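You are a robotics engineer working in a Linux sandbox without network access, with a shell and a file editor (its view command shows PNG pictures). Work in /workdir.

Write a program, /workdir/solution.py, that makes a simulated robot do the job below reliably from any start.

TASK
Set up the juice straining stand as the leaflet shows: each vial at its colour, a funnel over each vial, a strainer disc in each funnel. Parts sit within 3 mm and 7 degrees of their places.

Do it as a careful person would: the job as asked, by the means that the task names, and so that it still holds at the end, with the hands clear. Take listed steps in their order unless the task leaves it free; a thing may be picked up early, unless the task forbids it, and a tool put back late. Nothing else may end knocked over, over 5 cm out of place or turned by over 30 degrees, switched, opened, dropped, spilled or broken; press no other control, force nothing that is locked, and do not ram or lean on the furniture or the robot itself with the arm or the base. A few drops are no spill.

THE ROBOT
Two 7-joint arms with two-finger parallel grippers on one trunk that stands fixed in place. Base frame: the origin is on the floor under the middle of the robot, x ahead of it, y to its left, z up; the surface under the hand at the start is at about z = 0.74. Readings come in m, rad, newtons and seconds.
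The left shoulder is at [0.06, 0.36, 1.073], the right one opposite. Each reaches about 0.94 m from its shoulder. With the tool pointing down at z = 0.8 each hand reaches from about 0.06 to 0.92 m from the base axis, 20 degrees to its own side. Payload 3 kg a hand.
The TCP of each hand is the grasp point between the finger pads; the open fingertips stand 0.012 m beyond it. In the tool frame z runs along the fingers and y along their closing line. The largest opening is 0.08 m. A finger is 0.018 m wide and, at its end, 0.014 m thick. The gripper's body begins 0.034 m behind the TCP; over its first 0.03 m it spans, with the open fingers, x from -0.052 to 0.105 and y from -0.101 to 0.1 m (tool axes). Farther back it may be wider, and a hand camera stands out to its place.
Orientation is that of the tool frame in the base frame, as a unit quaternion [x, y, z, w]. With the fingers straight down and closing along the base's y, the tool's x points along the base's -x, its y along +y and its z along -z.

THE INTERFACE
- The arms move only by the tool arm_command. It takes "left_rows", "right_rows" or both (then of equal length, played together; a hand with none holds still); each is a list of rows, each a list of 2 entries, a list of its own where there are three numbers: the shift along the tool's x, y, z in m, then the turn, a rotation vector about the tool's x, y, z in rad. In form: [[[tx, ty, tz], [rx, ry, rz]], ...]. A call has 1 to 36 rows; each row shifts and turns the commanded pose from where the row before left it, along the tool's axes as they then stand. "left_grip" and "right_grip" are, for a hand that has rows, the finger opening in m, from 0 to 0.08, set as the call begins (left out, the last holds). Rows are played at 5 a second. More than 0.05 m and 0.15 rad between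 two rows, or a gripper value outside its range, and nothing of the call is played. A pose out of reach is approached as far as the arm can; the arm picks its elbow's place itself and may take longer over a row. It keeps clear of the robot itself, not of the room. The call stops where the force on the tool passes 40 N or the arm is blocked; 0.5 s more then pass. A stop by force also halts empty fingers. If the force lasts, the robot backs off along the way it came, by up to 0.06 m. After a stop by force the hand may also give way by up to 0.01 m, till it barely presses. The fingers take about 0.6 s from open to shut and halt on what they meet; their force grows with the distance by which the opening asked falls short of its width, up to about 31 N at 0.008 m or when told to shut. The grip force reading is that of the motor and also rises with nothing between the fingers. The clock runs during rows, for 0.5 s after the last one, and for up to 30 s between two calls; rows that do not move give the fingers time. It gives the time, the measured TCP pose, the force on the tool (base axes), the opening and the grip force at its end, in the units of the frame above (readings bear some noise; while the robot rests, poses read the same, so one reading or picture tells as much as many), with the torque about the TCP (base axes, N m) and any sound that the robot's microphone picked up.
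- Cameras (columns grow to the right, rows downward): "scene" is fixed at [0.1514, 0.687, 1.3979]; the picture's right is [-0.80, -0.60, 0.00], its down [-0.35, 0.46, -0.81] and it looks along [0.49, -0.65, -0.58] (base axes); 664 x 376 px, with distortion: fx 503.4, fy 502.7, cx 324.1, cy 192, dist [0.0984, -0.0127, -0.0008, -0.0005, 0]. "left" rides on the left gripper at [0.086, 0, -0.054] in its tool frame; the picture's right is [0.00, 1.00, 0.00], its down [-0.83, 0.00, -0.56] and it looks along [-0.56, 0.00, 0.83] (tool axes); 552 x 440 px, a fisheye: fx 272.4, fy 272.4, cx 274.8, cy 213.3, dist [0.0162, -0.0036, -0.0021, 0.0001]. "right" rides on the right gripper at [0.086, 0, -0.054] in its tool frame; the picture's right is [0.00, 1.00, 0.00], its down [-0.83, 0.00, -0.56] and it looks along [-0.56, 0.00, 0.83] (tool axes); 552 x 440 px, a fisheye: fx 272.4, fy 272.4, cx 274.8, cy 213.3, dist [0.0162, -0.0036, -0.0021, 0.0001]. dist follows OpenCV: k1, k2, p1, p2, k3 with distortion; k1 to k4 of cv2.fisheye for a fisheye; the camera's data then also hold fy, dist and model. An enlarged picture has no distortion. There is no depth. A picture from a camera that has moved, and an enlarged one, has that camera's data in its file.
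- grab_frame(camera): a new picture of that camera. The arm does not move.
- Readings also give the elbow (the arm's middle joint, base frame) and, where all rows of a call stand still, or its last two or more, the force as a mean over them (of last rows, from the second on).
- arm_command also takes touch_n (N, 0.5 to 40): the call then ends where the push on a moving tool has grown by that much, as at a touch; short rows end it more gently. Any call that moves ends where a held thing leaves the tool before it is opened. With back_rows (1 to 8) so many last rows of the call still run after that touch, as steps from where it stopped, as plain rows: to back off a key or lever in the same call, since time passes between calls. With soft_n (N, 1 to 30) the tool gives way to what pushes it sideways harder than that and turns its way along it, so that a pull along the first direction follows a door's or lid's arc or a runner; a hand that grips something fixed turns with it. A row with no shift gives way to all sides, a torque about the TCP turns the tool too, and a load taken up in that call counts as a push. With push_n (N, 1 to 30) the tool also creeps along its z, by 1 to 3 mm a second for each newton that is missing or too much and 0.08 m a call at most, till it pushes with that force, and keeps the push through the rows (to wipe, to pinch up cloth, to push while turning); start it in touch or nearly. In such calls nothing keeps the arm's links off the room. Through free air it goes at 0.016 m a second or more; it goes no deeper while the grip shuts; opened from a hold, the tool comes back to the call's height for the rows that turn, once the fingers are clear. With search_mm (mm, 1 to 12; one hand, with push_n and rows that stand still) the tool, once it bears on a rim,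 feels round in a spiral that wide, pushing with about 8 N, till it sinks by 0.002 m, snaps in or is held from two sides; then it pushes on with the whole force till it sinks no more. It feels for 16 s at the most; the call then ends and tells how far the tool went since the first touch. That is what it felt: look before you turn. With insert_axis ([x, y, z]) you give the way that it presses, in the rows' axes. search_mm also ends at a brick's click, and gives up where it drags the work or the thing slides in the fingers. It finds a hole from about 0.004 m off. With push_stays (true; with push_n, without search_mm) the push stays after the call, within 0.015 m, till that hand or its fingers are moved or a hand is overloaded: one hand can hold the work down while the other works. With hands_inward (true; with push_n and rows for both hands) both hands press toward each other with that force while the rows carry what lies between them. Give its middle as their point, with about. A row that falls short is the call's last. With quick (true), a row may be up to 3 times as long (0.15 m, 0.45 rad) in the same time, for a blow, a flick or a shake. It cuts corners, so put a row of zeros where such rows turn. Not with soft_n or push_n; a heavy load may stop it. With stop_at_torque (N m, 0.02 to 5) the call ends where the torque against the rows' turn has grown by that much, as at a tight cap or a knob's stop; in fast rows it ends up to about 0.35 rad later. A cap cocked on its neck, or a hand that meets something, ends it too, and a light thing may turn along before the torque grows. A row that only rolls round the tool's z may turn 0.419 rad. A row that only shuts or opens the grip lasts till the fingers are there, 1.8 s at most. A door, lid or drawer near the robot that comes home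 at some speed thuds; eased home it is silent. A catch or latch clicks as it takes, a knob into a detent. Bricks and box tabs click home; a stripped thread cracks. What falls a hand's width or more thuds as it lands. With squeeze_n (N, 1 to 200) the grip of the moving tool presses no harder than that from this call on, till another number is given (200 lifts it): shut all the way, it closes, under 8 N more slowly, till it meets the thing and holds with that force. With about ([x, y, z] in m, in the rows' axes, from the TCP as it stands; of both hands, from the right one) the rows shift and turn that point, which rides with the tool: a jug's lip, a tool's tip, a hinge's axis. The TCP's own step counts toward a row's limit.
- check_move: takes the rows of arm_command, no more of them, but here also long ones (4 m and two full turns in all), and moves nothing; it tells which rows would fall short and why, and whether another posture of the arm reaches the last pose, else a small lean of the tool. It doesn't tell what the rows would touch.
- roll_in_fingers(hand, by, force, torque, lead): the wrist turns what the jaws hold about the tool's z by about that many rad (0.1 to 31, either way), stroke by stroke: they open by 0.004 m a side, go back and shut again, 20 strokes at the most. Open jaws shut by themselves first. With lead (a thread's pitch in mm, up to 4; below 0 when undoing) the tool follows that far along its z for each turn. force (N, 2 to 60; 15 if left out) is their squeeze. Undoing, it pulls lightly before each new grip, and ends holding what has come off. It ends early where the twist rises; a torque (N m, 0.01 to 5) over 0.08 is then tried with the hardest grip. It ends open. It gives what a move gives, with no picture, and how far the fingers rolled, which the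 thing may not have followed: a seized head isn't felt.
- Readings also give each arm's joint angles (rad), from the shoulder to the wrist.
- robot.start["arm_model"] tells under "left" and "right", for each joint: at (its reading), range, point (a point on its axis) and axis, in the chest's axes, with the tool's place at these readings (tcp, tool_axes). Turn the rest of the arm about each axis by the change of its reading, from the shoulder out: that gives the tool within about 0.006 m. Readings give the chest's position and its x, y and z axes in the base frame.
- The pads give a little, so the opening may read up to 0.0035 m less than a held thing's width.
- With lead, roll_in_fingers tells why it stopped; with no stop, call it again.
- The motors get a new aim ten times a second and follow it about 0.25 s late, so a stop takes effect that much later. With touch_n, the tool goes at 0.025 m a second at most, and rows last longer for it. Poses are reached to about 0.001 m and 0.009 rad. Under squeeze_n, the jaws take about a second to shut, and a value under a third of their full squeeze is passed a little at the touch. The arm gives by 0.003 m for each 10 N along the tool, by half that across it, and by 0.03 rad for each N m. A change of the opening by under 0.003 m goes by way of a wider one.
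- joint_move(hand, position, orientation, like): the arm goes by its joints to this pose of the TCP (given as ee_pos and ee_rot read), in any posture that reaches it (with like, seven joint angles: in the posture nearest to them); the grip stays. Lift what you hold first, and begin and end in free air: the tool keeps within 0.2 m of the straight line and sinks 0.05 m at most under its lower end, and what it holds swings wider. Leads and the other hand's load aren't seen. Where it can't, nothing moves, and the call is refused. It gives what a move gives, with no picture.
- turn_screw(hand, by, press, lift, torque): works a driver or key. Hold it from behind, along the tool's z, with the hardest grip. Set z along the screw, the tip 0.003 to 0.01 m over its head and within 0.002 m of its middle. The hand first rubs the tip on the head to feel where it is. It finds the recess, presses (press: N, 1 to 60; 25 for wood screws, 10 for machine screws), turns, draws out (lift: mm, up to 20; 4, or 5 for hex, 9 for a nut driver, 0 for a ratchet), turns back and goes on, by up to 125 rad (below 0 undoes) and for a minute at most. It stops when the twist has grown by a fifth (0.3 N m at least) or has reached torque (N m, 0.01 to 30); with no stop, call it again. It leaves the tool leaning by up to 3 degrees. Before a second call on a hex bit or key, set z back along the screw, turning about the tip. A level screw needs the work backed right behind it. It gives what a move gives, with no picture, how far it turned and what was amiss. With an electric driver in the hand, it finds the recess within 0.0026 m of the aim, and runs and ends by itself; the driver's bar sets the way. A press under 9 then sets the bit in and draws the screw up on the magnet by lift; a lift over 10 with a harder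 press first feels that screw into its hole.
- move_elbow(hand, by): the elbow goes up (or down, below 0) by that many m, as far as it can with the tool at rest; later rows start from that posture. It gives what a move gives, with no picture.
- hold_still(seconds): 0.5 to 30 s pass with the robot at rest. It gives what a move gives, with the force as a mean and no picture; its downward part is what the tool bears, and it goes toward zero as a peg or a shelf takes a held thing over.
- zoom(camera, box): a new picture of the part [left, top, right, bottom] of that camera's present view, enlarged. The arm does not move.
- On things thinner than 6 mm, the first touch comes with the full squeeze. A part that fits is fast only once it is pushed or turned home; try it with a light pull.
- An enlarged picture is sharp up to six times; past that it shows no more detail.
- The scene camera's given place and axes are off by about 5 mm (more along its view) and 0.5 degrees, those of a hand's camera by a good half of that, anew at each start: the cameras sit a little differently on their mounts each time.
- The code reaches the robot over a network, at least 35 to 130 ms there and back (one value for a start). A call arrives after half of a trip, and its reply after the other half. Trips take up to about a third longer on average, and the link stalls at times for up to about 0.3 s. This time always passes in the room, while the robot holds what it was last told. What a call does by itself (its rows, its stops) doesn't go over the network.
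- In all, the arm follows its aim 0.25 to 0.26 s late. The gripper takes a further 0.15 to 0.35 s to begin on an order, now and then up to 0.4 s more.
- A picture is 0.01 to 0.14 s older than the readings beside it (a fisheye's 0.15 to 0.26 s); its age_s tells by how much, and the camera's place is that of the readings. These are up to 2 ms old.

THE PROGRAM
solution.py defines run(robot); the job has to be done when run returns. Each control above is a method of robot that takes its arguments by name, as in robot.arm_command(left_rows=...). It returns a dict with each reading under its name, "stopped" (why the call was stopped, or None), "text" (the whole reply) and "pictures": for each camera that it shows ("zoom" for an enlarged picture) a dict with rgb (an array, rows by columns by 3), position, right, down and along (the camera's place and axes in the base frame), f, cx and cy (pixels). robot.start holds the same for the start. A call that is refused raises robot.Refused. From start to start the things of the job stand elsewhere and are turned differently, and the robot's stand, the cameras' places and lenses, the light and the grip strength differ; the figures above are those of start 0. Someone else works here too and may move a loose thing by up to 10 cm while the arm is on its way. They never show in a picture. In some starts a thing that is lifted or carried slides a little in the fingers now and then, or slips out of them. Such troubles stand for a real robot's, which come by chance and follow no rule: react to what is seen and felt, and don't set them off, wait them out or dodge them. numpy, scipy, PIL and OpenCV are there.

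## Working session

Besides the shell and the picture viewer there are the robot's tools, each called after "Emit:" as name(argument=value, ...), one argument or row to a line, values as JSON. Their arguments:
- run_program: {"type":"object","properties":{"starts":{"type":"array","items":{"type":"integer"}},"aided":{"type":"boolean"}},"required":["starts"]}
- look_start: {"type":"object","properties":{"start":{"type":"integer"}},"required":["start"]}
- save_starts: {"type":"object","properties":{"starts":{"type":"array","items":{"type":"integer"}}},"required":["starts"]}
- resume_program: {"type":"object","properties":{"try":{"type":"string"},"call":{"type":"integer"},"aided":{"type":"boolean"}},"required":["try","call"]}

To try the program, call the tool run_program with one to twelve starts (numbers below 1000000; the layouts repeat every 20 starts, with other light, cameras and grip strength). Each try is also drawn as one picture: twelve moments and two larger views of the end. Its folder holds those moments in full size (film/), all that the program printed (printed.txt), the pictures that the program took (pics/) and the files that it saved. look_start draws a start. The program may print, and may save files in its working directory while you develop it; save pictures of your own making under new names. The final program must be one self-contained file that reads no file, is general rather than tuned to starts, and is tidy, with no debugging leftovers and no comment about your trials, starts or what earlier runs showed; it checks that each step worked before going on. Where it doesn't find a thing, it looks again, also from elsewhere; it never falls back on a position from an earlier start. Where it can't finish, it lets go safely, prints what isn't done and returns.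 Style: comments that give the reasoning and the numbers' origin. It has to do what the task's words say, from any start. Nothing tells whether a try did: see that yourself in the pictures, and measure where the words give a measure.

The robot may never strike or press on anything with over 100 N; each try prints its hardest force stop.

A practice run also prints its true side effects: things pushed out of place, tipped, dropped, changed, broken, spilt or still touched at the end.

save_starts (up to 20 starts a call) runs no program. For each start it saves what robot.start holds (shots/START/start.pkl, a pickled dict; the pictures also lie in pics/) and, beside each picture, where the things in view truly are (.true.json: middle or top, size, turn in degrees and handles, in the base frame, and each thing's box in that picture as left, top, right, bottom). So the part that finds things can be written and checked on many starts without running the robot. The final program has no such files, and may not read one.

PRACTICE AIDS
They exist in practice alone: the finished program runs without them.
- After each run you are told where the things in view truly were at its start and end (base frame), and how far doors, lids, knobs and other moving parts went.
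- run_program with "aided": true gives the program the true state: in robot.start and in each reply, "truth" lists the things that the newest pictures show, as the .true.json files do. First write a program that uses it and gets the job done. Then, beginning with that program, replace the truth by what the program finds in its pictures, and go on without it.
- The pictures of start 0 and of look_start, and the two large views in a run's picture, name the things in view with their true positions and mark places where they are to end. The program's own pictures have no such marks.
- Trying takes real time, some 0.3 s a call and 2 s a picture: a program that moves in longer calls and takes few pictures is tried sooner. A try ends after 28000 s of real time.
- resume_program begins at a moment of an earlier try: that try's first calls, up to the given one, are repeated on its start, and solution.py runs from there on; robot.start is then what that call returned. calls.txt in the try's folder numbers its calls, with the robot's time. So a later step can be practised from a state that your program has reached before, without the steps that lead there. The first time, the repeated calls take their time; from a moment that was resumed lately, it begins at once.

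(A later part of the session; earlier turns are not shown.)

```bash
cd /workdir; cat src/d_bench.py; cat t74.py
```

```text
# ---------------------------------------------------------------------------------------------
# What is where

STEPS = (VIAL, PILLAR, BAR, FUNNEL, DISC)  # the leaflet's order
NEEDED = {BAR: 1, VIAL: 5, DISC: 5, FUNNEL: 5, PILLAR: 2}  # searched for in this order
# An outline on its own thing matches by 0.5 to 0.9, on another thing mostly by under 0.4.
SURE = 0.58  # enough without a closer look
FOUND = 0.44
THERE = 0.36  # enough where the thing is expected, and in a single view
# Over the table the hand cannot tilt far enough to stand a fallen disc upright. Let go at this
# lean (degrees) it tips onto its foot, since its centre of mass is over the foot up to 47 degrees.
TIPPING = 35
STEEPEST = 68  # degrees of the hand's tilt; beyond that the wrist comes down to the things


class Seat:
    """A place for a part: its frame, in that of the thing that bears it.

    depth: how far above this place the part first meets what bears it, if it is off centre.
    """

    def __init__(self, shape, bearer, position, depth, hue=None, rotation=np.eye(3)):
        self.shape, self.bearer, self.depth, self.hue = shape, bearer, depth, hue
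        self.local = pose(rotation, position)
        self.cost = 0.0  # of a spare seat: that of the move onward
        # The camera of a slanted hand looks along a disc, and cannot tell its rim from a funnel's.
        self.steepest = 25 if bearer.shape is FUNNEL else STEEPEST

    @property
    def at(self):
        return self.bearer.at @ self.local

    def outcome(self, at):
        """The pose in which a part comes to rest that is let go at this one."""
        if self.shape is not DISC or at[2, 2] < 0.7:
            return at
        cloud, rotation = apply(at, self.shape.cloud), turn(turn_between(at[:3, 2], UP))
        pivot = cloud[cloud[:, 2].argmin()]
        return pose(rotation, pivot - rotation @ pivot) @ at

    def holds(self, part):
        """Within 3 mm and 5 degrees. A part in a hole cannot be that far off; one on its rim is."""
        return (part.axis @ self.at[:3, 2] > np.cos(np.radians(5))
                and distance(part.at, self.at) < 0.003)

    def straighten(self, part):
        """The pose in this seat that is the least turn from the part's present one."""
        if self.shape is BAR:
            return min(spins(BAR, self.at), key=lambda at: angle_between(at, part.at))
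        return pose(turn(turn_between(part.axis, self.at[:3, 2])) @ part.at[:3, :3], self.at[:3, 3])


def find_base(views, low, high):
    """The base, if the views show it within this box."""
    search = Search(views, [])
    guesses = search.plates(BASE, TABLE + BASE.thickness, low, high, np.arange(-44, 45, 2))
    return next((base for base, score in search.best(guesses, STANDING) if score > 0.42), None)


class Bench:
    """The things on the table as last seen."""

    def __init__(self):
        self.base = self.rack = self.leaflet = None
        self.origin = None  # where the base first stood, which tells where the table is
        self.parts = []
        self.label_hues = []
        self.at_first = None  # a Search of the first views, in which all parts are accounted for

    @property
    def things(self):
        return [thing for thing in (self.base, self.rack, self.leaflet) if thing] + self.parts

    @property
    def area(self):
        """The box of table top round the base in which loose parts can stand."""
        return self.origin[:2] + (-0.2, -0.58), self.origin[:2] + (0.38, 0.6)

    @property
    def wall(self):
        """The y of the wall to the right. It stands some 0.05 m beyond the end of the table."""
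        return self.area[0][1] - 0.055

    def without(self, thing):
        return [other for other in self.things if other is not thing]

    def of(self, shape):
        return [part for part in self.parts if part.shape is shape]

    def lacking(self):
        return [shape for shape, count in NEEDED.items() if len(self.of(shape)) < count]

    def complete(self):
        return bool(self.rack and self.leaflet and not self.lacking())

    def seats(self, shape):
        """The leaflet's places for this shape, left to right, as far as their bearers stand."""
        if shape is VIAL:
            return [Seat(VIAL, self.base, (0, y, -HOLE_DEPTH), HOLE_DEPTH, hue)
                    for y, hue in zip(VIAL_HOLES, self.label_hues)]
        if shape is PILLAR:
            return [Seat(PILLAR, self.base, (0, y, -HOLE_DEPTH), HOLE_DEPTH) for y in PILLAR_HOLES]
        if shape is BAR:
            top = SHOULDER - HOLE_DEPTH + BAR.thickness
            return [Seat(BAR, self.base, (0, 0, top), PILLAR.height - SHOULDER)]
        if shape is FUNNEL:
            seats = [Seat(FUNNEL, bar, (0, y, -CUP), CUP)
                     for bar in self.placed(BAR) for y in VIAL_HOLES]
        else:
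            seats = [Seat(DISC, funnel, CUP_FLOOR * UP, FUNNEL.height - CUP_FLOOR)
                     for funnel in self.placed(FUNNEL)]
        return sorted(seats, key=lambda seat: -seat.at[1, 3])

    def rack_seats(self):
        return [Seat(FUNNEL, self.rack, hole - CUP * UP, CUP) for hole in RACK_HOLES if self.rack]

    def spare_seats(self, part, lying=False):
        """Free places where the part can wait, clear of the stand; near and roomy ones first."""
        shape = part.shape
        if shape is FUNNEL and not lying:  # on the table it would stand on its thin stem
            return self.free(self.rack_seats())
        # From 0.125 m beside the holes, the hand's body (0.102 m) clears what stands in them.
        if shape is BAR:
            spots = product((-0.155, -0.14, -0.127, 0.127, 0.14), np.arange(-0.2, 0.21, 0.01), [0])
        else:
            spots = [(x, y, 0) for x in (-0.14, -0.07, 0, 0.07, 0.14)
                     for y in np.arange(-0.48, 0.5, 0.03) if abs(x) > 0.1 or abs(y) > 0.27]
        spots = np.array(list(spots))
        fallen_disc = shape is DISC and part.lean > np.radians(80)
        leans = shape.leans if lying else (TIPPING,) if fallen_disc else ()
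        rotations = [turn(heading * np.pi / 6 * UP) @ turn([0, np.radians(lean), 0])
                     for heading in range(12) for lean in leans] or [np.eye(3)]
        seats = [Seat(shape, self.base, position, 0, rotation=rotation)
                 for rotation in rotations
                 for position in spots - (rotation @ shape.middle) * [1, 1, 0]
                 - (BASE.thickness + (shape.cloud @ rotation[2]).min()) * UP]
        points = np.array([apply(seat.at, shape.cloud if shape is BAR else shape.corners)
                           for seat in seats])
        gaps = np.min([other.distance(points).min(1) for other in self.without(part)], 0)
        ample = 0.1 if leans else 0.05  # a slanted hand needs more room
        costs = [distance(seat.at, part.at) for seat in seats] - 4 * np.minimum(gaps, ample)
        varied, apart = [], 0.11 if leans else 0.045
        for seat in (seats[i] for i in np.argsort(costs) if gaps[i] > 0.008):
            if all(distance(seat.local, other.local) + 0.13 * angle_between(seat.local, other.local)
                   > apart for other in varied):
                varied.append(seat)
                if len(varied) == (48 if leans else 16):
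                    break
        return varied

    def as_built_up_to(self, part, others=()):
        """A copy as it will be at the part's step, with only those others that are then left."""
        bench, earlier = copy(self), STEPS[:STEPS.index(part.shape)]
        bench.parts = [part] + [other for other in others if other.shape not in earlier]
        for shape in earlier:
            for seat in bench.seats(shape):
                bench.parts.append(Thing(shape, seat.at))
                bench.parts[-1].bearer = seat.bearer
        return bench

    def tasks(self, parts):
        """Pairs of one of these parts and a free place of the leaflet for it.

        Funnels and discs go in from left to right, so the right hand has room beside each.
        """
        return [(part, seat) for part in parts
                for seat in self.free(self.seats(part.shape))[
                    :1 if part.shape in (FUNNEL, DISC) else None] if self.suits(part, seat)]

    def label_for(self, hue):
        return max(self.label_hues, key=lambda label: np.cos(label - hue))

    def suits(self, part, seat):
        """A vial belongs at the label that is nearest to it in hue; other parts are all alike."""
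        return seat.hue is None or seat.hue == self.label_for(part.hue)

    def placed(self, shape):
        return [part for part in self.of(shape) if part.bearer]

    def loose(self, shape):
        return [part for part in self.of(shape) if not part.bearer]

    def free(self, seats):
        return [seat for seat in seats
                if all(distance(part.at, seat.at) > 0.012 for part in self.of(seat.shape))]

    def take_in(self, part):
        """Records the part, and whether it is in a place of the leaflet that is right for it."""
        self.parts.append(part)
        part.bearer = next((seat.bearer for seat in self.seats(part.shape)
                            if seat.holds(part) and self.suits(part, seat)), None)

    def off_centre(self, part):
        """How far a part in the stand is beside its hole in the base, as a vector."""
        x, y, _ = into(self.base.at, part.middle)
        return self.base.at[:3, :2] @ (x, min(y - np.r_[VIAL_HOLES, PILLAR_HOLES], key=abs))

    def shift(self, thing, at):
        """Records a new pose for the thing; what it bears goes with it."""
        change = at @ np.linalg.inv(thing.at)
        thing.at = at
        for part in self.parts:
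            if part.bearer is thing:
                self.shift(part, change @ part.at)

    def forget(self, part):
        for other in [other for other in self.parts if other.bearer is part]:
            self.forget(other)
        if part in self.parts:
            self.parts.remove(part)

    def refit(self, thing, views, held=(), least=THERE):
        """Measures the thing anew. Returns whether it is there; None if the views cannot tell."""
        others = self.without(thing) + list(held)
        views, tried = best_views(thing, views, others), []
        rolls = isinstance(thing.shape, Round) and np.sin(thing.lean) > 0.7
        for aside in (0, 0.007, -0.007) if rolls else (0,):  # as far as the opened fingers let it
            trial = Thing(thing.shape, shifted(thing.at, aside * np.cross(thing.axis, UP)))
            fit(trial, SETTLED if thing.lean < 0.05 else RESTING, views, others)
            tried.append((*match(trial, views, others), trial))
        score, share, trial = max(tried, key=lambda entry: entry[0])
        if share < 0.15:
            return None
        if score > least:
            self.shift(thing, trial.at)
            return True
        return False if share > 0.4 else None

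    def review(self, views, reach):
        """Checks the parts within reach of a camera. Forgets and returns those that are gone.

        A part in its place was measured better then, before others hid it, so it keeps its pose.
        """
        gone = []
        for part in self.parts:
            near = [view for view in views if np.linalg.norm(part.middle - view.eye) < reach
                    and view.visible_outline(part, self.things)[2] > 0.6]
            before = part.at
            if near and self.refit(part, near) is False:
                gone.append(part)
            if part.bearer:
                self.shift(part, before)
        for part in gone:
            self.forget(part)
        return gone

    def read_labels(self, views):
        chosen = best_views(self.base, views)
        patch = plane_grid((LABEL_X - 0.006, -0.015), (LABEL_X + 0.007, 0.016), 0, 0.003)
        self.label_hues = [
            np.angle(tint(apply(self.base.at, patch.reshape(-1, 3) + (0, y, 0)), chosen, []))
            for y in VIAL_HOLES]

    def plausible(self, part, views):
        """Rules out a guess that is clutter seen from the first, or a vial of no lacking colour."""
        if self.at_first and self.at_first.rate(
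                part, best_views(part, self.at_first.views, self.at_first.known)) > 0.3:
            return False
        if part.shape is not VIAL:
            return True
        colour = tint_of(part, views, self.things)
        hues = [hue for hue in self.label_hues
                if all(self.label_for(vial.hue) != hue for vial in self.of(VIAL))]
        # The palest vial has a saturation of 0.17, and each is within 15 degrees of its label.
        return (abs(colour) > 0.1 and self.label_for(np.angle(colour)) in hues
                and np.cos(self.label_for(np.angle(colour)) - np.angle(colour)) > 0.8)

    def admit(self, part, views):
        """Takes in a part that has been found, if one is lacking and it is no known part."""
        if part.shape in self.lacking() and self.plausible(part, views) and all(
                np.linalg.norm(part.middle - other.middle) > 0.018 for other in self.parts):
            if part.shape is VIAL:
                part.hue = np.angle(tint_of(part, views, self.things))
            tell_ends(part, views, self.things)
            self.take_in(part)

    def find_fixtures(self, views):
        """Searches for the base, the rack and the leaflet, unless they are where they were."""
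        low, high = self.area
        if self.refit(self.base, views) is False and (base := find_base(views, low, high)):
            self.shift(self.base, base.at)
        if not self.rack:  # it is screwed to the table
            search = Search(views, [self.base])
            guesses = search.plates(RACK, TABLE + RACK_TOP, low, high, np.arange(-40, 41, 4))
            self.rack = next((rack for rack, score in search.best(guesses, STANDING)
                              if score > 0.32), None)  # funnels may hide all its holes
        if not self.leaflet or self.refit(self.leaflet, views) is False:
            search, middle = Search(views, [self.base]), self.base.middle[:2]
            guesses = search.leaflets(middle + (0.05, -0.3), middle + (0.36, 0.3))
            self.leaflet = next((leaflet for leaflet, score in search.best(guesses, STANDING)
                                 if score > FOUND), self.leaflet)

    def find_upright(self, views):
        """Takes in the lacking parts that plainly stand in a seat or on the table."""
        for shape in self.lacking():
            seats = self.seats(shape) + (self.rack_seats() if shape is FUNNEL else [])
            for seat in self.free(seats):
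                part = Thing(shape, seat.at)
                if self.refit(part, views, least=FOUND):
                    self.admit(part, views)
            if shape in self.lacking():
                search = Search(views, self.things)
                guesses = self.guesses(search, shape, 4 * NEEDED[shape] + 4, True, leans=(0,))
                for part, score in search.best(guesses, STANDING, NEEDED[shape]):
                    if score > SURE:
                        self.admit(part, views)

    def guesses(self, search, shape, count, on_table, box=None, leans=None):
        """Guesses for a part on the table, or else on or against a thing."""
        low, high = box or self.area
        # A funnel may also lie upside down, or at any lean with its stem under something.
        leans = on_table and (leans or (0, *shape.leans, *(30, 45, 74, 180) * (shape is FUNNEL)))
        if shape is BAR:
            return [guess for rise in ([0] if leans else np.arange(0.012, 0.11, 0.012))
                    for guess in search.plates(BAR, TABLE + BAR.thickness + rise, low, high,
                                               np.arange(-90, 90, 2))]
        layers = TABLE + Search.CUBE * np.arange(0.5, 1 if leans else 6)
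        centres = np.vstack([plane_grid(low, high, z, Search.CUBE).reshape(-1, 3) for z in layers])
        if self.leaflet:
            _, along, out = into(self.leaflet.at, centres).T
            centres = centres[(out > 0) | (np.abs(along) > 0.2)]  # nothing gets behind it
        if leans:
            return search.rounds(shape, search.busy(centres)[:250], count, leans)
        gaps = np.min([thing.distance(centres) for thing in self.without(self.leaflet)], 0)
        return search.rounds(shape, search.busy(centres[gaps < 0.04])[:100], count)

    def suspects(self, views, on_table):
        """Where the lacking parts might be, with how well they match there."""
        search = Search(views, self.things)
        guesses = ([guess for guess in self.guesses(search, shape, 30, on_table)
                    if self.plausible(guess, views)] for shape in self.lacking())
        return [suspect for some in guesses for suspect in search.best(some, LOOSE, 4)]

    def identify(self, guess, views):
        """The lacking part that best explains close views of the guess's spot, and its match."""
        search, found = Search(views, self.things), [(guess, 0.0)]
        box = guess.middle[:2] - 0.03, guess.middle[:2] + 0.035
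        for shape in self.lacking():
            guesses = (self.guesses(search, shape, 10, True, box)
                       + self.guesses(search, shape, 10, False, box))
            found += search.best(guesses + [copy(guess)] * (guess.shape is shape), LOOSE)
        return max(found, key=lambda pair: pair[1])
from devlib import *
L=raw_log('025_start177'); ims=[]
for i in (12,13,14,45,46,47):
    e=L[i]; B=bench_of(e); v=view_of(e)
    if not B.of(BAR): continue
    bar=B.of(BAR)[0]; O=B.without(bar); T=[]
    for s in np.arange(-8,9)*.014:
        t=Thing(BAR,shifted(bar.at,s*bar.at[:3,1])); fit(t,SETTLED,[v],O); T.append(match(t,[v],O)[0])
    print(i,e['t'],bar.middle,v.tool[:3,3],np.round(T,2))
v=view_of(L[48]); l=L[48]['held'][0][1]; print(np.linalg.inv(l)[:3,3])
for s in np.arange(-8,9)*.014:
    t=Thing(BAR,v.tool@pose(position=(s,0,0))@np.linalg.inv(l)); fit(t,freedom((0.004, 0.0004, 0.006), (0.015, .2, 0.015), v.tool[:3,:3]),[v],reaches=(12,8,5,3,2,2)); print(f'{into(v.tool,t.middle)[0]*1e3:.0f}:{match(t,[v])[0]:.2f}',end=' ')
```

```bash
cd /workdir; cat src/b_vision.py
```

```text
# ---------------------------------------------------------------------------------------------
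# Pictures

# The hand camera's nominal pose in the tool frame, from the robot's description.
CAMERA = pose(turn([0, -0.5974, 0]) @ turn(np.pi / 2 * UP), (0.0862, 0, -0.0545))


class Mount:
    """How a hand camera truly sits, as a small shift and turn of the pose that is reported."""

    def __init__(self):
        self.error = np.eye(4)


class View:
    """One fisheye picture from a hand camera."""

    def __init__(self, picture, mount, opening):
        self.mount, rgb = mount, picture['rgb'].astype(np.float32)
        self.focus, self.bend = picture['f'], picture['dist']
        self.centre = np.array([picture['cx'], picture['cy']]) - 0.5  # given from a pixel's corner
        axes = np.column_stack([picture[name] for name in ('right', 'down', 'along')])
        self.reported = pose(Rotation.from_matrix(axes).as_matrix(), picture['position'])
        self.tool = self.reported @ np.linalg.inv(CAMERA)
        self.hand = Thing(hand_solid(opening, whole=False), self.tool)
        self.smooth = cv2.GaussianBlur(rgb, (0, 0), 0.8)
        # Outside the lens's circle the picture is black; its border is no edge of a thing.
        black = cv2.morphologyEx((rgb.max(2) < 4).astype(np.uint8), cv2.MORPH_OPEN, np.ones((7, 7)))
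        self.usable = cv2.erode(1 - black, np.ones((11, 11)), borderValue=0) > 0
        self.fine, self.coarse = self.edge_fields(rgb)

    @property
    def camera(self):
        return self.reported @ self.mount.error

    @property
    def eye(self):
        return self.camera[:3, 3]

    def edge_fields(self, rgb):
        """Per pixel a complex number: size = edge strength (0 to 1), angle = twice its normal's.

        Logarithms make it independent of the light. The strength is taken against the
        picture's median, which is its grain, or against 1 % contrast a pixel if that is more.
        In the second field each edge is thinned to its crest and spread again by 2 px, so a
        rough guess finds it and a broad highlight counts no more than a faint outline.
        """
        dy, dx = np.gradient(cv2.GaussianBlur(np.log(rgb + 12), (0, 0), 1), axis=(0, 1))
        field = ((dx + 1j * dy) ** 2).sum(2).astype(np.complex64)
        size = np.abs(field)
        field /= size + max(9 * np.median(size[self.usable]), 3 * 0.01 ** 2)
        rows, columns = np.indices(size.shape, np.float32)
        normal, crest = np.exp(0.5j * np.angle(field)), self.usable.copy()
        for side in (normal, -normal):
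            beside = cv2.remap(size, columns + side.real, rows + side.imag, cv2.INTER_LINEAR)
            crest &= size >= beside
        spread = gaussian_filter(field * crest, 2) * 2 * np.sqrt(2 * np.pi, dtype=np.float32)
        return field, spread / np.maximum(np.abs(spread), 1)

    def project(self, points):
        local = into(self.camera, points)
        off_axis = np.hypot(local[..., 0], local[..., 1]) + 1e-12
        angle = np.arctan2(off_axis, local[..., 2])
        square, (k1, k2, k3, k4) = np.minimum(angle ** 2, 2), self.bend
        radius = angle * (1 + square * (k1 + square * (k2 + square * (k3 + square * k4))))
        return self.centre + local[..., :2] * (self.focus * radius / off_axis)[..., None]

    def trace(self, points, tangents):
        """Pixels of outline points, and the outline's unit normals there as complex numbers."""
        pixels = self.project(points)
        along = unit(self.project(points + 1e-4 * tangents) - pixels)
        return pixels, 1j * (along[..., 0] + 1j * along[..., 1])

    def at(self, image, pixels):
        """The image's values at the nearest pixels; those outside get the border's."""
        index = np.rint(pixels).astype(int)
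        return image[np.clip(index[..., 1], 0, image.shape[0] - 1),
                     np.clip(index[..., 0], 0, image.shape[1] - 1)]

    def sees(self, points, others=(), grow=0.001):
        seen = self.at(self.usable, self.project(points))
        for other in [self.hand, *others]:
            seen &= ~other.hides(points, self.eye, grow)
        return seen

    def free_mask(self, things):
        """The pixels that show neither the hand nor one of these things (every 4th is tested)."""
        rows, columns = self.usable.shape
        offset = (np.mgrid[2:rows:4, 2:columns:4][::-1].T - self.centre) / self.focus
        radius = np.linalg.norm(offset, axis=-1, keepdims=True)
        angle = radius / (1 + self.bend[0] * radius ** 2)
        rays = np.concatenate([np.sin(angle) * unit(offset), np.cos(angle)], -1)
        far = apply(self.camera, 1.5 * rays.reshape(-1, 3))
        free = self.sees(far, things, 0.002).reshape(rays.shape[:2]).T.astype(np.uint8)
        return cv2.resize(free, (columns, rows), interpolation=cv2.INTER_NEAREST) > 0

    def off_outlines(self, things):
        """The pixels but those whose edges run along these things' outlines, within 3 px."""
        mask = self.usable.copy()
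        if things:
            outlines = [self.visible_outline(thing, things)[:2] for thing in things]
            points, tangents = map(np.vstack, zip(*outlines))
            half = 0.008 if isinstance(things[0].shape, Plate) else 0.002  # to the next point
            strokes = np.rint(self.project(points[:, None] + tangents[:, None] * [[-half], [half]]))
            normals = self.trace(points, tangents)[1]
            sector = np.rint(np.angle(self.coarse) * 6 / np.pi) % 12  # of 15 degrees in direction
            sector[np.abs(self.coarse) < 0.15] = -1
            for i in range(12):
                along = (normals ** 2 * np.exp(-1j * i * np.pi / 6)).real > 0.7  # within 23 degrees
                near = cv2.polylines(np.zeros(mask.shape, np.uint8),
                                     list(strokes[along].astype(np.int32)), False, 1, 7)
                mask &= (near == 0) | (sector != i)
        return mask

    def unexplained(self, things):
        """The pixels whose edges are none of these things'.

        A part may lie on a plate, so a plate explains only the edges that run along its own.
        """
        plates = [thing for thing in things if thing.shape in (BASE, BAR, RACK)]
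        rest = [thing for thing in things if thing not in plates]
        rest += [Thing(LETTERS, plate.at) for plate in plates if plate.shape is BASE]
        return self.free_mask(rest) & self.off_outlines(plates)

    def ignoring(self, thing):
        """A copy without the edges of a thing in the background."""
        view = copy(self)
        view.fine = self.fine * self.off_outlines([thing])
        return view

    def sharpness(self, points):
        """The weight of this view: things beyond 0.3 m are small in it, and so are vague."""
        return np.minimum(1, 0.3 / np.linalg.norm(points - self.eye, axis=-1)) ** 2

    def edges(self, pixels, normals, reach):
        """Signed distance from each pixel to the best edge along its normal, and its quality."""
        steps = np.arange(-reach - 1, reach + 1.1, 0.5)
        spots = (pixels[:, 0] + 1j * pixels[:, 1])[:, None] + steps * normals[:, None]
        profile = sum(cv2.remap(self.smooth, (spots + side).real.astype(np.float32),
                                (spots + side).imag.astype(np.float32), cv2.INTER_CUBIC)
                      for side in (-1j * normals[:, None], 0, 1j * normals[:, None]))
        slope = np.linalg.norm(profile[:, 2:] - profile[:, :-2], axis=2)
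        before, here, after = slope[:, :-2], slope[:, 1:-1], slope[:, 2:]
        steps, spots = steps[2:-2], spots[:, 2:-2]
        field = self.at(self.fine, np.stack([spots.real, spots.imag], -1))
        quality = np.maximum((field * np.conj(normals[:, None]) ** 2).real, 0)
        quality *= (here >= before) & (here > after)
        best = (quality * np.exp(-(steps / reach) ** 2)).argmax(1)
        pick = np.arange(len(pixels)), best
        a, b, c = before[pick], here[pick], after[pick]
        between = 0.25 * (a - c) / np.minimum(a - 2 * b + c, -1e-6)  # the parabola's vertex
        return steps[best] + np.clip(between, -0.25, 0.25), quality[pick]

    def support(self, points, tangents):
        """For each outline point, the quality of an edge that runs within about 1.3 px of it."""
        miss, quality = self.edges(*self.trace(points, tangents), 2)
        return quality * np.exp(-(miss / 1.3) ** 4)

    def in_front(self, thing, others):
        """Those of the others that are near the line of sight to the thing."""
        def ball(one):
            offset = apply(one.at, one.shape.ball) - self.eye
            ratio = one.shape.ball_radius / np.linalg.norm(offset)
            return unit(offset), np.arcsin(ratio) if ratio < 1 else np.pi

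        direction, spread = ball(thing)
        return [other for other, (way, angle) in zip(others, map(ball, others))
                if other is not thing and way @ direction > np.cos(min(spread + angle, np.pi))]

    def visible_outline(self, thing, others):
        points, tangents = thing.outline(self.eye)
        seen = self.sees(points, self.in_front(thing, others), 0.0)
        return points[seen], tangents[seen], seen.mean()


# ---------------------------------------------------------------------------------------------
# Fitting outlines to edges

def freedom(shift, angle, axes=np.eye(3)):
    """How far a thing may plausibly be from its guess, along and about axes (as information)."""
    both = np.kron(np.eye(2), axes)
    return both @ np.diag(1 / np.r_[shift, angle] ** 2) @ both.T


STANDING = freedom((0.02, 0.02, 2e-5), (1e-4, 1e-4, 0.2))  # upright on a known level
SETTLED = freedom((0.003, 0.003, 2e-5), (1e-4, 1e-4, 0.02))  # the same, but seen before
RESTING = freedom((0.01, 0.01, 2e-5), (0.02, 0.02, 0.2))  # lying as it was seen to lie
LOOSE = freedom((0.02, 0.02, 0.004), (0.3, 0.3, 0.3))
MOUNT_PLAY = freedom((0.002,) * 3, (0.005,) * 3)  # as the robot's description gives it


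def fit(thing, play, views, others=(), reaches=(7, 5, 3, 2, 2), mount=None):
    """Moves the thing, and the camera on its mount if one is given, till its outline meets edges.

    Gauss-Newton on the distances in pixels, once for each reach of the search for edges.
    """
    prior, moved = block_diag(play, MOUNT_PLAY), np.zeros(12)
    for reach in reaches:
        slopes, misses, weights = [np.zeros((0, 12))], [np.zeros(0)], [np.zeros(0)]
        for view in views:
            points, tangents, _ = view.visible_outline(thing, others)
            if len(points) < 4:
                continue
            pixels, normals = view.trace(points, tangents)
            miss, quality = view.edges(pixels, normals, reach)
            moves = (view.project(points[:, None] + 1e-5 * np.eye(3)) - pixels[:, None]) / 1e-5
            gain = moves[..., 0] * normals.real[:, None] + moves[..., 1] * normals.imag[:, None]
            axes = view.camera[:3, :3] * (view.mount is mount)
            slopes.append(np.c_[gain, np.cross(points - thing.middle, gain),
                                -gain @ axes, -np.cross(points - view.eye, gain) @ axes])
            misses.append(miss)
            weights.append(quality ** 2)
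        slope, miss, weight = np.vstack(slopes), np.concatenate(misses), np.concatenate(weights)
        step = np.zeros(12)
        for spread in (reach / 2, reach / 3, reach / 4, reach / 4):  # wrong edges fade out
            weighted = slope.T * (weight / (1 + ((miss - slope @ step) / spread) ** 2))
            step = np.linalg.solve(weighted @ slope + prior, weighted @ miss - prior @ moved)
        moved += step
        thing.put(turn(step[3:6]) @ thing.at[:3, :3], thing.middle + step[:3])
        if mount:
            mount.error = mount.error @ pose(turn(step[9:]), step[6:9])


def match(thing, views, others=()):
    """How well the outline lies on edges (0 to 1), and the largest share of it in one view."""
    total, count, share = 0.0, 1e-9, 0.0
    for view in views:
        points, tangents, seen = view.visible_outline(thing, others)
        if len(points) < 4:
            continue
        weight = view.sharpness(thing.middle)
        total += weight * view.support(points, tangents).sum()
        count += weight * len(points)
        share = max(share, seen)
    return total / count, share


def best_views(thing, views, others=(), count=5):
    """The views that show most of the thing, and from nearest."""
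    worth = [view.visible_outline(thing, others)[2] / np.linalg.norm(thing.middle - view.eye)
             for view in views]
    return [views[i] for i in np.argsort(worth)[::-1][:count] if worth[i] > 0]


def colours(points, view, others):
    return view.at(view.smooth, view.project(points[view.sees(points, others, 0.0)]))


def tint(points, views, others):
    """The middling colour at these points as a complex number: angle = hue, size = saturation."""
    seen = np.vstack([np.zeros((0, 3))] + [colours(points, view, others) for view in views])
    if not len(seen):
        return 0j
    shares = seen / (seen.sum(1, keepdims=True) + 1)
    tints = shares @ np.exp(2j * np.pi / 3 * np.arange(3))
    return complex(np.median(tints.real), np.median(tints.imag))


def tint_of(vial, views, others):
    flank = apply(vial.at, np.linspace(0.016, 0.05, 12)[:, None] * UP)
    return tint(flank, best_views(vial, views, others), others)


def openness(vial, views, others):
    """How much the vial's top looks like an open end; 0 if it is in doubt or not to be seen.

    Just past its near rim one sees deepest into an open end: there it is under 0.4 times as
    bright as the flank, and darker than at the far rim. A closed end is brighter than the flank
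    if it faces up; sideways it is shaded, but 1.2 times as bright at its upper rim as at its lower.
    """
    body = vial.cloud[np.abs(VIAL.cloud[:, 2] - VIAL.middle[2]) < 0.02]
    outward = np.cross(vial.axis, np.cross(body - vial.middle, vial.axis))
    top, evidence = apply(vial.at, VIAL.height * UP), []
    for view in views:
        sight = unit(view.eye - top)
        across = unit(np.cross(vial.axis, sight))
        strip = top + np.linspace(-0.005, 0.005, 7)[:, None] * across
        step = 0.006 * np.cross(across, vial.axis)
        seen = [colours(points, view, others).max(1)
                for points in (strip + step, strip - step, body[outward @ sight > 0])]
        if sight @ vial.axis > 0.3 and min(map(len, seen)) > 4:
            near, far, flank = map(np.median, seen)
            evidence.append(0.4 + 0.4 * max(vial.axis[2], 0) - near / flank
                            + np.sin(vial.lean) * (1.1 - near / far))
    return np.median(evidence) if evidence else 0.0


def pin_evidence(pillar, views, others):
    """Adds up the edges along the pin's outline, less the 0.25 that any spot has by chance."""
    total = 0.0
    for view in views:
        points, tangents, _ = view.visible_outline(pillar, others)
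        pin = into(pillar.at, points)[:, 2] > SHOULDER + 0.002
        if pin.sum() >= 4:
            support = view.support(points[pin], tangents[pin])
            total += view.sharpness(pillar.middle) * (support - 0.25).sum()
    return total


def tell_ends(part, views, others):
    """A vial or a pillar matches about as well the wrong way round. This turns it the right way."""
    if part.shape in (VIAL, PILLAR):
        evidence = openness if part.shape is VIAL else pin_evidence
        views, body = best_views(part, views, others), part.shape.cylinders[0][2]
        flipped = Thing(part.shape, part.at @ pose(DOWNWARD, body * UP))
        if evidence(flipped, views, others) > evidence(part, views, others):
            part.at = flipped.at


# ---------------------------------------------------------------------------------------------
# Searching

def plane_grid(low, high, z, step):
    x, y = np.meshgrid(np.arange(low[0], high[0], step), np.arange(low[1], high[1], step),
                       indexing='ij')
    return np.stack([x, y, np.full_like(x, z)], -1)


def directions(shape, leans):
    """Axes at these leans (degrees), so dense that the part's ends lie 6 mm apart."""
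    axes = []
    for lean in np.radians(leans):
        count = max(1, round(np.pi * shape.height * np.sin(lean) / 0.006))
        headings = turn(np.arange(count)[:, None] * 2 * np.pi / count * UP)
        axes.append(headings @ turn([0, lean, 0]) @ UP)
    return np.vstack(axes)


class Search:
    """Makes and tests guesses of where things are, from edges that no known thing explains."""

    CUBE = 0.03  # within a cube this size an outline looks the same and only shifts in the picture

    def __init__(self, views, known):
        self.views, self.known = views, known
        self.masks = {view: view.unexplained(known) for view in views}

    def plates(self, shape, z, low, high, yaws):
        """Guesses for a level plate at height z within the box, by correlating edge fields."""
        step, half = 0.0025, 76  # the template spans +-0.19 m, the base's half diagonal
        grid = plane_grid(np.array(low) - half * step, np.array(high) + half * step, z, step)
        field, cover = 0, 0.3  # starting above 0 plays down what is seen only from far off
        for view, mask in self.masks.items():
            pixels = view.project(grid)
            weight = view.at(mask, pixels) * view.sharpness(grid)
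            edge = view.at(view.coarse, pixels)
            # A gradient in the picture becomes one in the plane by the chain rule.
            normal = np.sqrt(edge)
            along_x, along_y = (slope[..., 0] * normal.real + slope[..., 1] * normal.imag
                                for slope in np.gradient(pixels, axis=(0, 1)))
            field = field + weight * np.abs(edge) * np.exp(2j * np.arctan2(along_y, along_x))
            cover = cover + weight
        field = gaussian_filter(field / cover, 0.8)
        field, peaks = np.dstack([field.real, field.imag]).astype(np.float32), []
        for yaw in np.radians(yaws):
            rotation = turn(yaw * UP)
            cells = np.rint(shape.face[:, :3] @ rotation.T / step).astype(int) + half
            angle = 2 * (np.arctan2(shape.face[:, 4], shape.face[:, 3]) + yaw + np.pi / 2)
            template = np.zeros((2 * half + 1, 2 * half + 1, 2), np.float32)
            template[cells[:, 0], cells[:, 1]] = np.c_[np.cos(angle), np.sin(angle)]
            _, score, _, (j, i) = cv2.minMaxLoc(cv2.matchTemplate(field, template, cv2.TM_CCORR))
            peaks.append((score, pose(rotation, grid[i + half, j + half])))
        return [Thing(shape, at) for _, at in sorted(peaks, key=lambda peak: -peak[0])[:4]]

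    def leaflets(self, low, high):
        """Tries the leaflet's outline all over the box, facing the robot within 28 degrees."""
        places = plane_grid(low, high, TABLE + 0.003, 0.01).reshape(-1, 3)
        middling = Thing(LEAFLET, pose(LEAFLET_LEAN, places.mean(0)))
        views = best_views(middling, self.views, self.known)
        # Spread by 3 px more, the edges bridge the 0.01 m between the places.
        fields = [gaussian_filter(view.coarse * self.masks[view], 3) for view in views]
        rows, peaks = LEAFLET.face[::3], []
        for yaw in np.radians(np.arange(-28, 29, 4)):
            rotation = turn(yaw * UP) @ LEAFLET_LEAN
            points, score = places[:, None] + rows[:, :3] @ rotation.T, 0
            for view, field in zip(views, fields):
                pixels, normals = view.trace(points, rows[:, 3:] @ rotation.T)
                score = score + (view.at(field, pixels) * np.conj(normals) ** 2).real.sum(1)
            peaks += [(score[i], pose(rotation, places[i])) for i in np.argsort(-score)[:3]]
        return [Thing(LEAFLET, at) for _, at in sorted(peaks, key=lambda peak: -peak[0])[:6]]

    def busy(self, centres):
        """Those of the cubes that show edges, busiest first, each with its four best views."""
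        probes = self.CUBE * np.random.default_rng(0).uniform(-0.8, 0.8, (200, 3)) * (1, 1, 0.5)
        seen, busy, weights = [], [], []
        for view, mask in self.masks.items():
            pixels = view.project(centres[:, None] + probes)
            free = view.at(mask, pixels)
            edges = view.at(view.coarse, pixels) * free
            seen.append(free.mean(1))
            # Edges that all run one way, like the table's, cancel in the second term.
            busy.append(np.abs(edges).mean(1) - 0.7 * np.abs(edges.mean(1)))
            weights.append(view.sharpness(centres))
        ranked = []
        for centre, share, edgy, weight in zip(centres, *map(np.transpose, (seen, busy, weights))):
            best = [i for i in np.argsort(-weight * share)[:4] if share[i] > 0.2]
            # What is really in the cube shows in every view; edges before or behind it do not.
            interest = (edgy[best].sum() / (share[best].sum() + 0.5)
                        + min(edgy[best] / share[best], default=0)) / 2
            if interest > 0.05:  # bare table stays under this
                ranked.append((interest, centre, [self.views[i] for i in best]))
        return [entry[1:] for entry in sorted(ranked, key=lambda entry: -entry[0])]

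    def scores(self, shape, middles, axes, cells, views):
        """How well the outline lies on edges, for each pose (rows) moved to each cell (columns)."""
        total, cover = 0, 30.0  # so that a few outline points cannot score well alone
        for view in views:
            mask, weight = self.masks[view], view.sharpness(middles[0])
            pixels, normals = view.trace(*shape.sketch(middles, axes, view.eye))
            pixels = np.clip(np.rint(pixels), 0, np.array(mask.shape[::-1]) - 1).astype(int)
            shifts = view.project(middles[0] + cells) - view.project(middles[0])
            # The edges are spread by 2 px, so shifts that close together share a look-up.
            stride = np.array([1, mask.shape[1]])
            shifts, cell = np.unique(2 * np.rint(shifts / 2).astype(int) @ stride,
                                     return_inverse=True)
            spots = (pixels @ stride)[:, None] + shifts[:, None]
            free = mask.take(spots, mode='clip')
            edges = view.coarse.take(spots, mode='clip') * free
            along = edges @ np.conj(normals[..., None]).astype(np.complex64) ** 2
            total += weight * along[:, cell, 0].real
            cover += weight * free.sum(2)[:, cell]
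        return total / cover

    def rounds(self, shape, cubes, count, leans=None):
        """So many guesses for a round part in these cubes, without near twins.

        With leans the part rests on the table; without, it may lie any way and at any height.
        """
        steps = np.arange(-self.CUBE / 2, self.CUBE / 2, 0.0025)
        cells = np.array(list(product(steps, steps, [0] if leans else steps[1::2])))
        axes = directions(shape, leans or np.linspace(0, 180, round(shape.height / 0.0038) + 1))
        upward = np.c_[np.hypot(axes[:, 0], axes[:, 1]), np.zeros(len(axes)), axes[:, 2]]
        heights = TABLE - ((shape.cloud - shape.middle) @ upward.T).min(0)
        peaks = []
        for (centre, views), first in product(cubes, range(0, len(axes), 100)):
            some = axes[first:first + 100]
            middles = np.tile(centre, (len(some), 1))
            if leans:
                middles[:, 2] = heights[first:first + 100]
            scores = self.scores(shape, middles, some, cells, views)
            peaks += zip(scores.max(1), middles + cells[scores.argmax(1)], some)
        kept = []
        for score, middle, axis in sorted(peaks, key=lambda peak: -peak[0])[:100 * count]:
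            if score < 0.1 or len(kept) == count:
                break
            near = [(np.linalg.norm(middle - other.middle), axis @ other.axis) for other in kept]
            if (not any(apart < 0.007 and cosine > 0.92 for apart, cosine in near)
                    and sum(apart < 0.03 for apart, _ in near) < 8):  # one spot must not take all
                guess = Thing(shape).put(turn(turn_between(UP, axis)), middle)
                if guess.can_rest(self.known, 0.008):
                    kept.append(guess)
        return kept

    def rate(self, thing, views):
        """Like match, but on unexplained edges alone, and less if too little of it is in sight."""
        enough = 0.3 if thing.shape is LEAFLET else 0.6  # the leaflet never fits into one picture
        total = count = whole = 1e-9
        for view in views:
            points, tangents, share = view.visible_outline(thing, self.known)
            if len(points) >= 4:
                free = view.at(self.masks[view], view.project(points))
                weight = view.sharpness(thing.middle)
                total += weight * view.support(points, tangents) @ free
                count += weight * free.sum()
                whole += weight * len(points) / share
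        return total / max(count, enough * whole, 1) * thing.can_rest(self.known, 0.004)

    def refine(self, guess, play):
        views = best_views(guess, self.views, self.known)
        fit(guess, play, views[:3], self.known, (6, 5, 4, 3))
        if self.rate(guess, views) > 0.25:
            fit(guess, play, views, self.known, (3, 2, 2))
        return self.rate(guess, views)

    def polish(self, thing, score):
        """Fits it again from guesses strewn some 4 mm round it, and keeps the best with its match.

        One fit alone may lock on to a highlight or a shadow that runs beside the true edge.
        """
        chance, shape = np.random.default_rng(0), thing.shape
        levers = np.cross((shape.cloud - shape.middle)[:, None], np.eye(3))
        angles = 0.005 / np.linalg.norm(levers, axis=2).max(0)
        for _ in range(12):
            guess = Thing(shape).put(thing.at[:3, :3] @ turn(chance.normal(0, angles)),
                                     thing.middle + chance.normal(0, 0.004, 3))
            if (better := self.refine(guess, LOOSE)) > score:
                score, thing.at = better, guess.at
        return score

    def best(self, guesses, play, count=1):
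        """Up to so many of the guesses, refined and from different spots, with their matches."""
        kept = []
        for guess, score in sorted(((guess, self.refine(guess, play)) for guess in guesses),
                                   key=lambda pair: -pair[1]):
            if len(kept) < count and score > 0.2 and all(
                    np.linalg.norm(guess.middle - other.middle) > 0.025 for other, _ in kept):
                kept.append((guess, self.polish(guess, score) if play is LOOSE else score))
        return sorted(kept, key=lambda pair: -pair[1])
```

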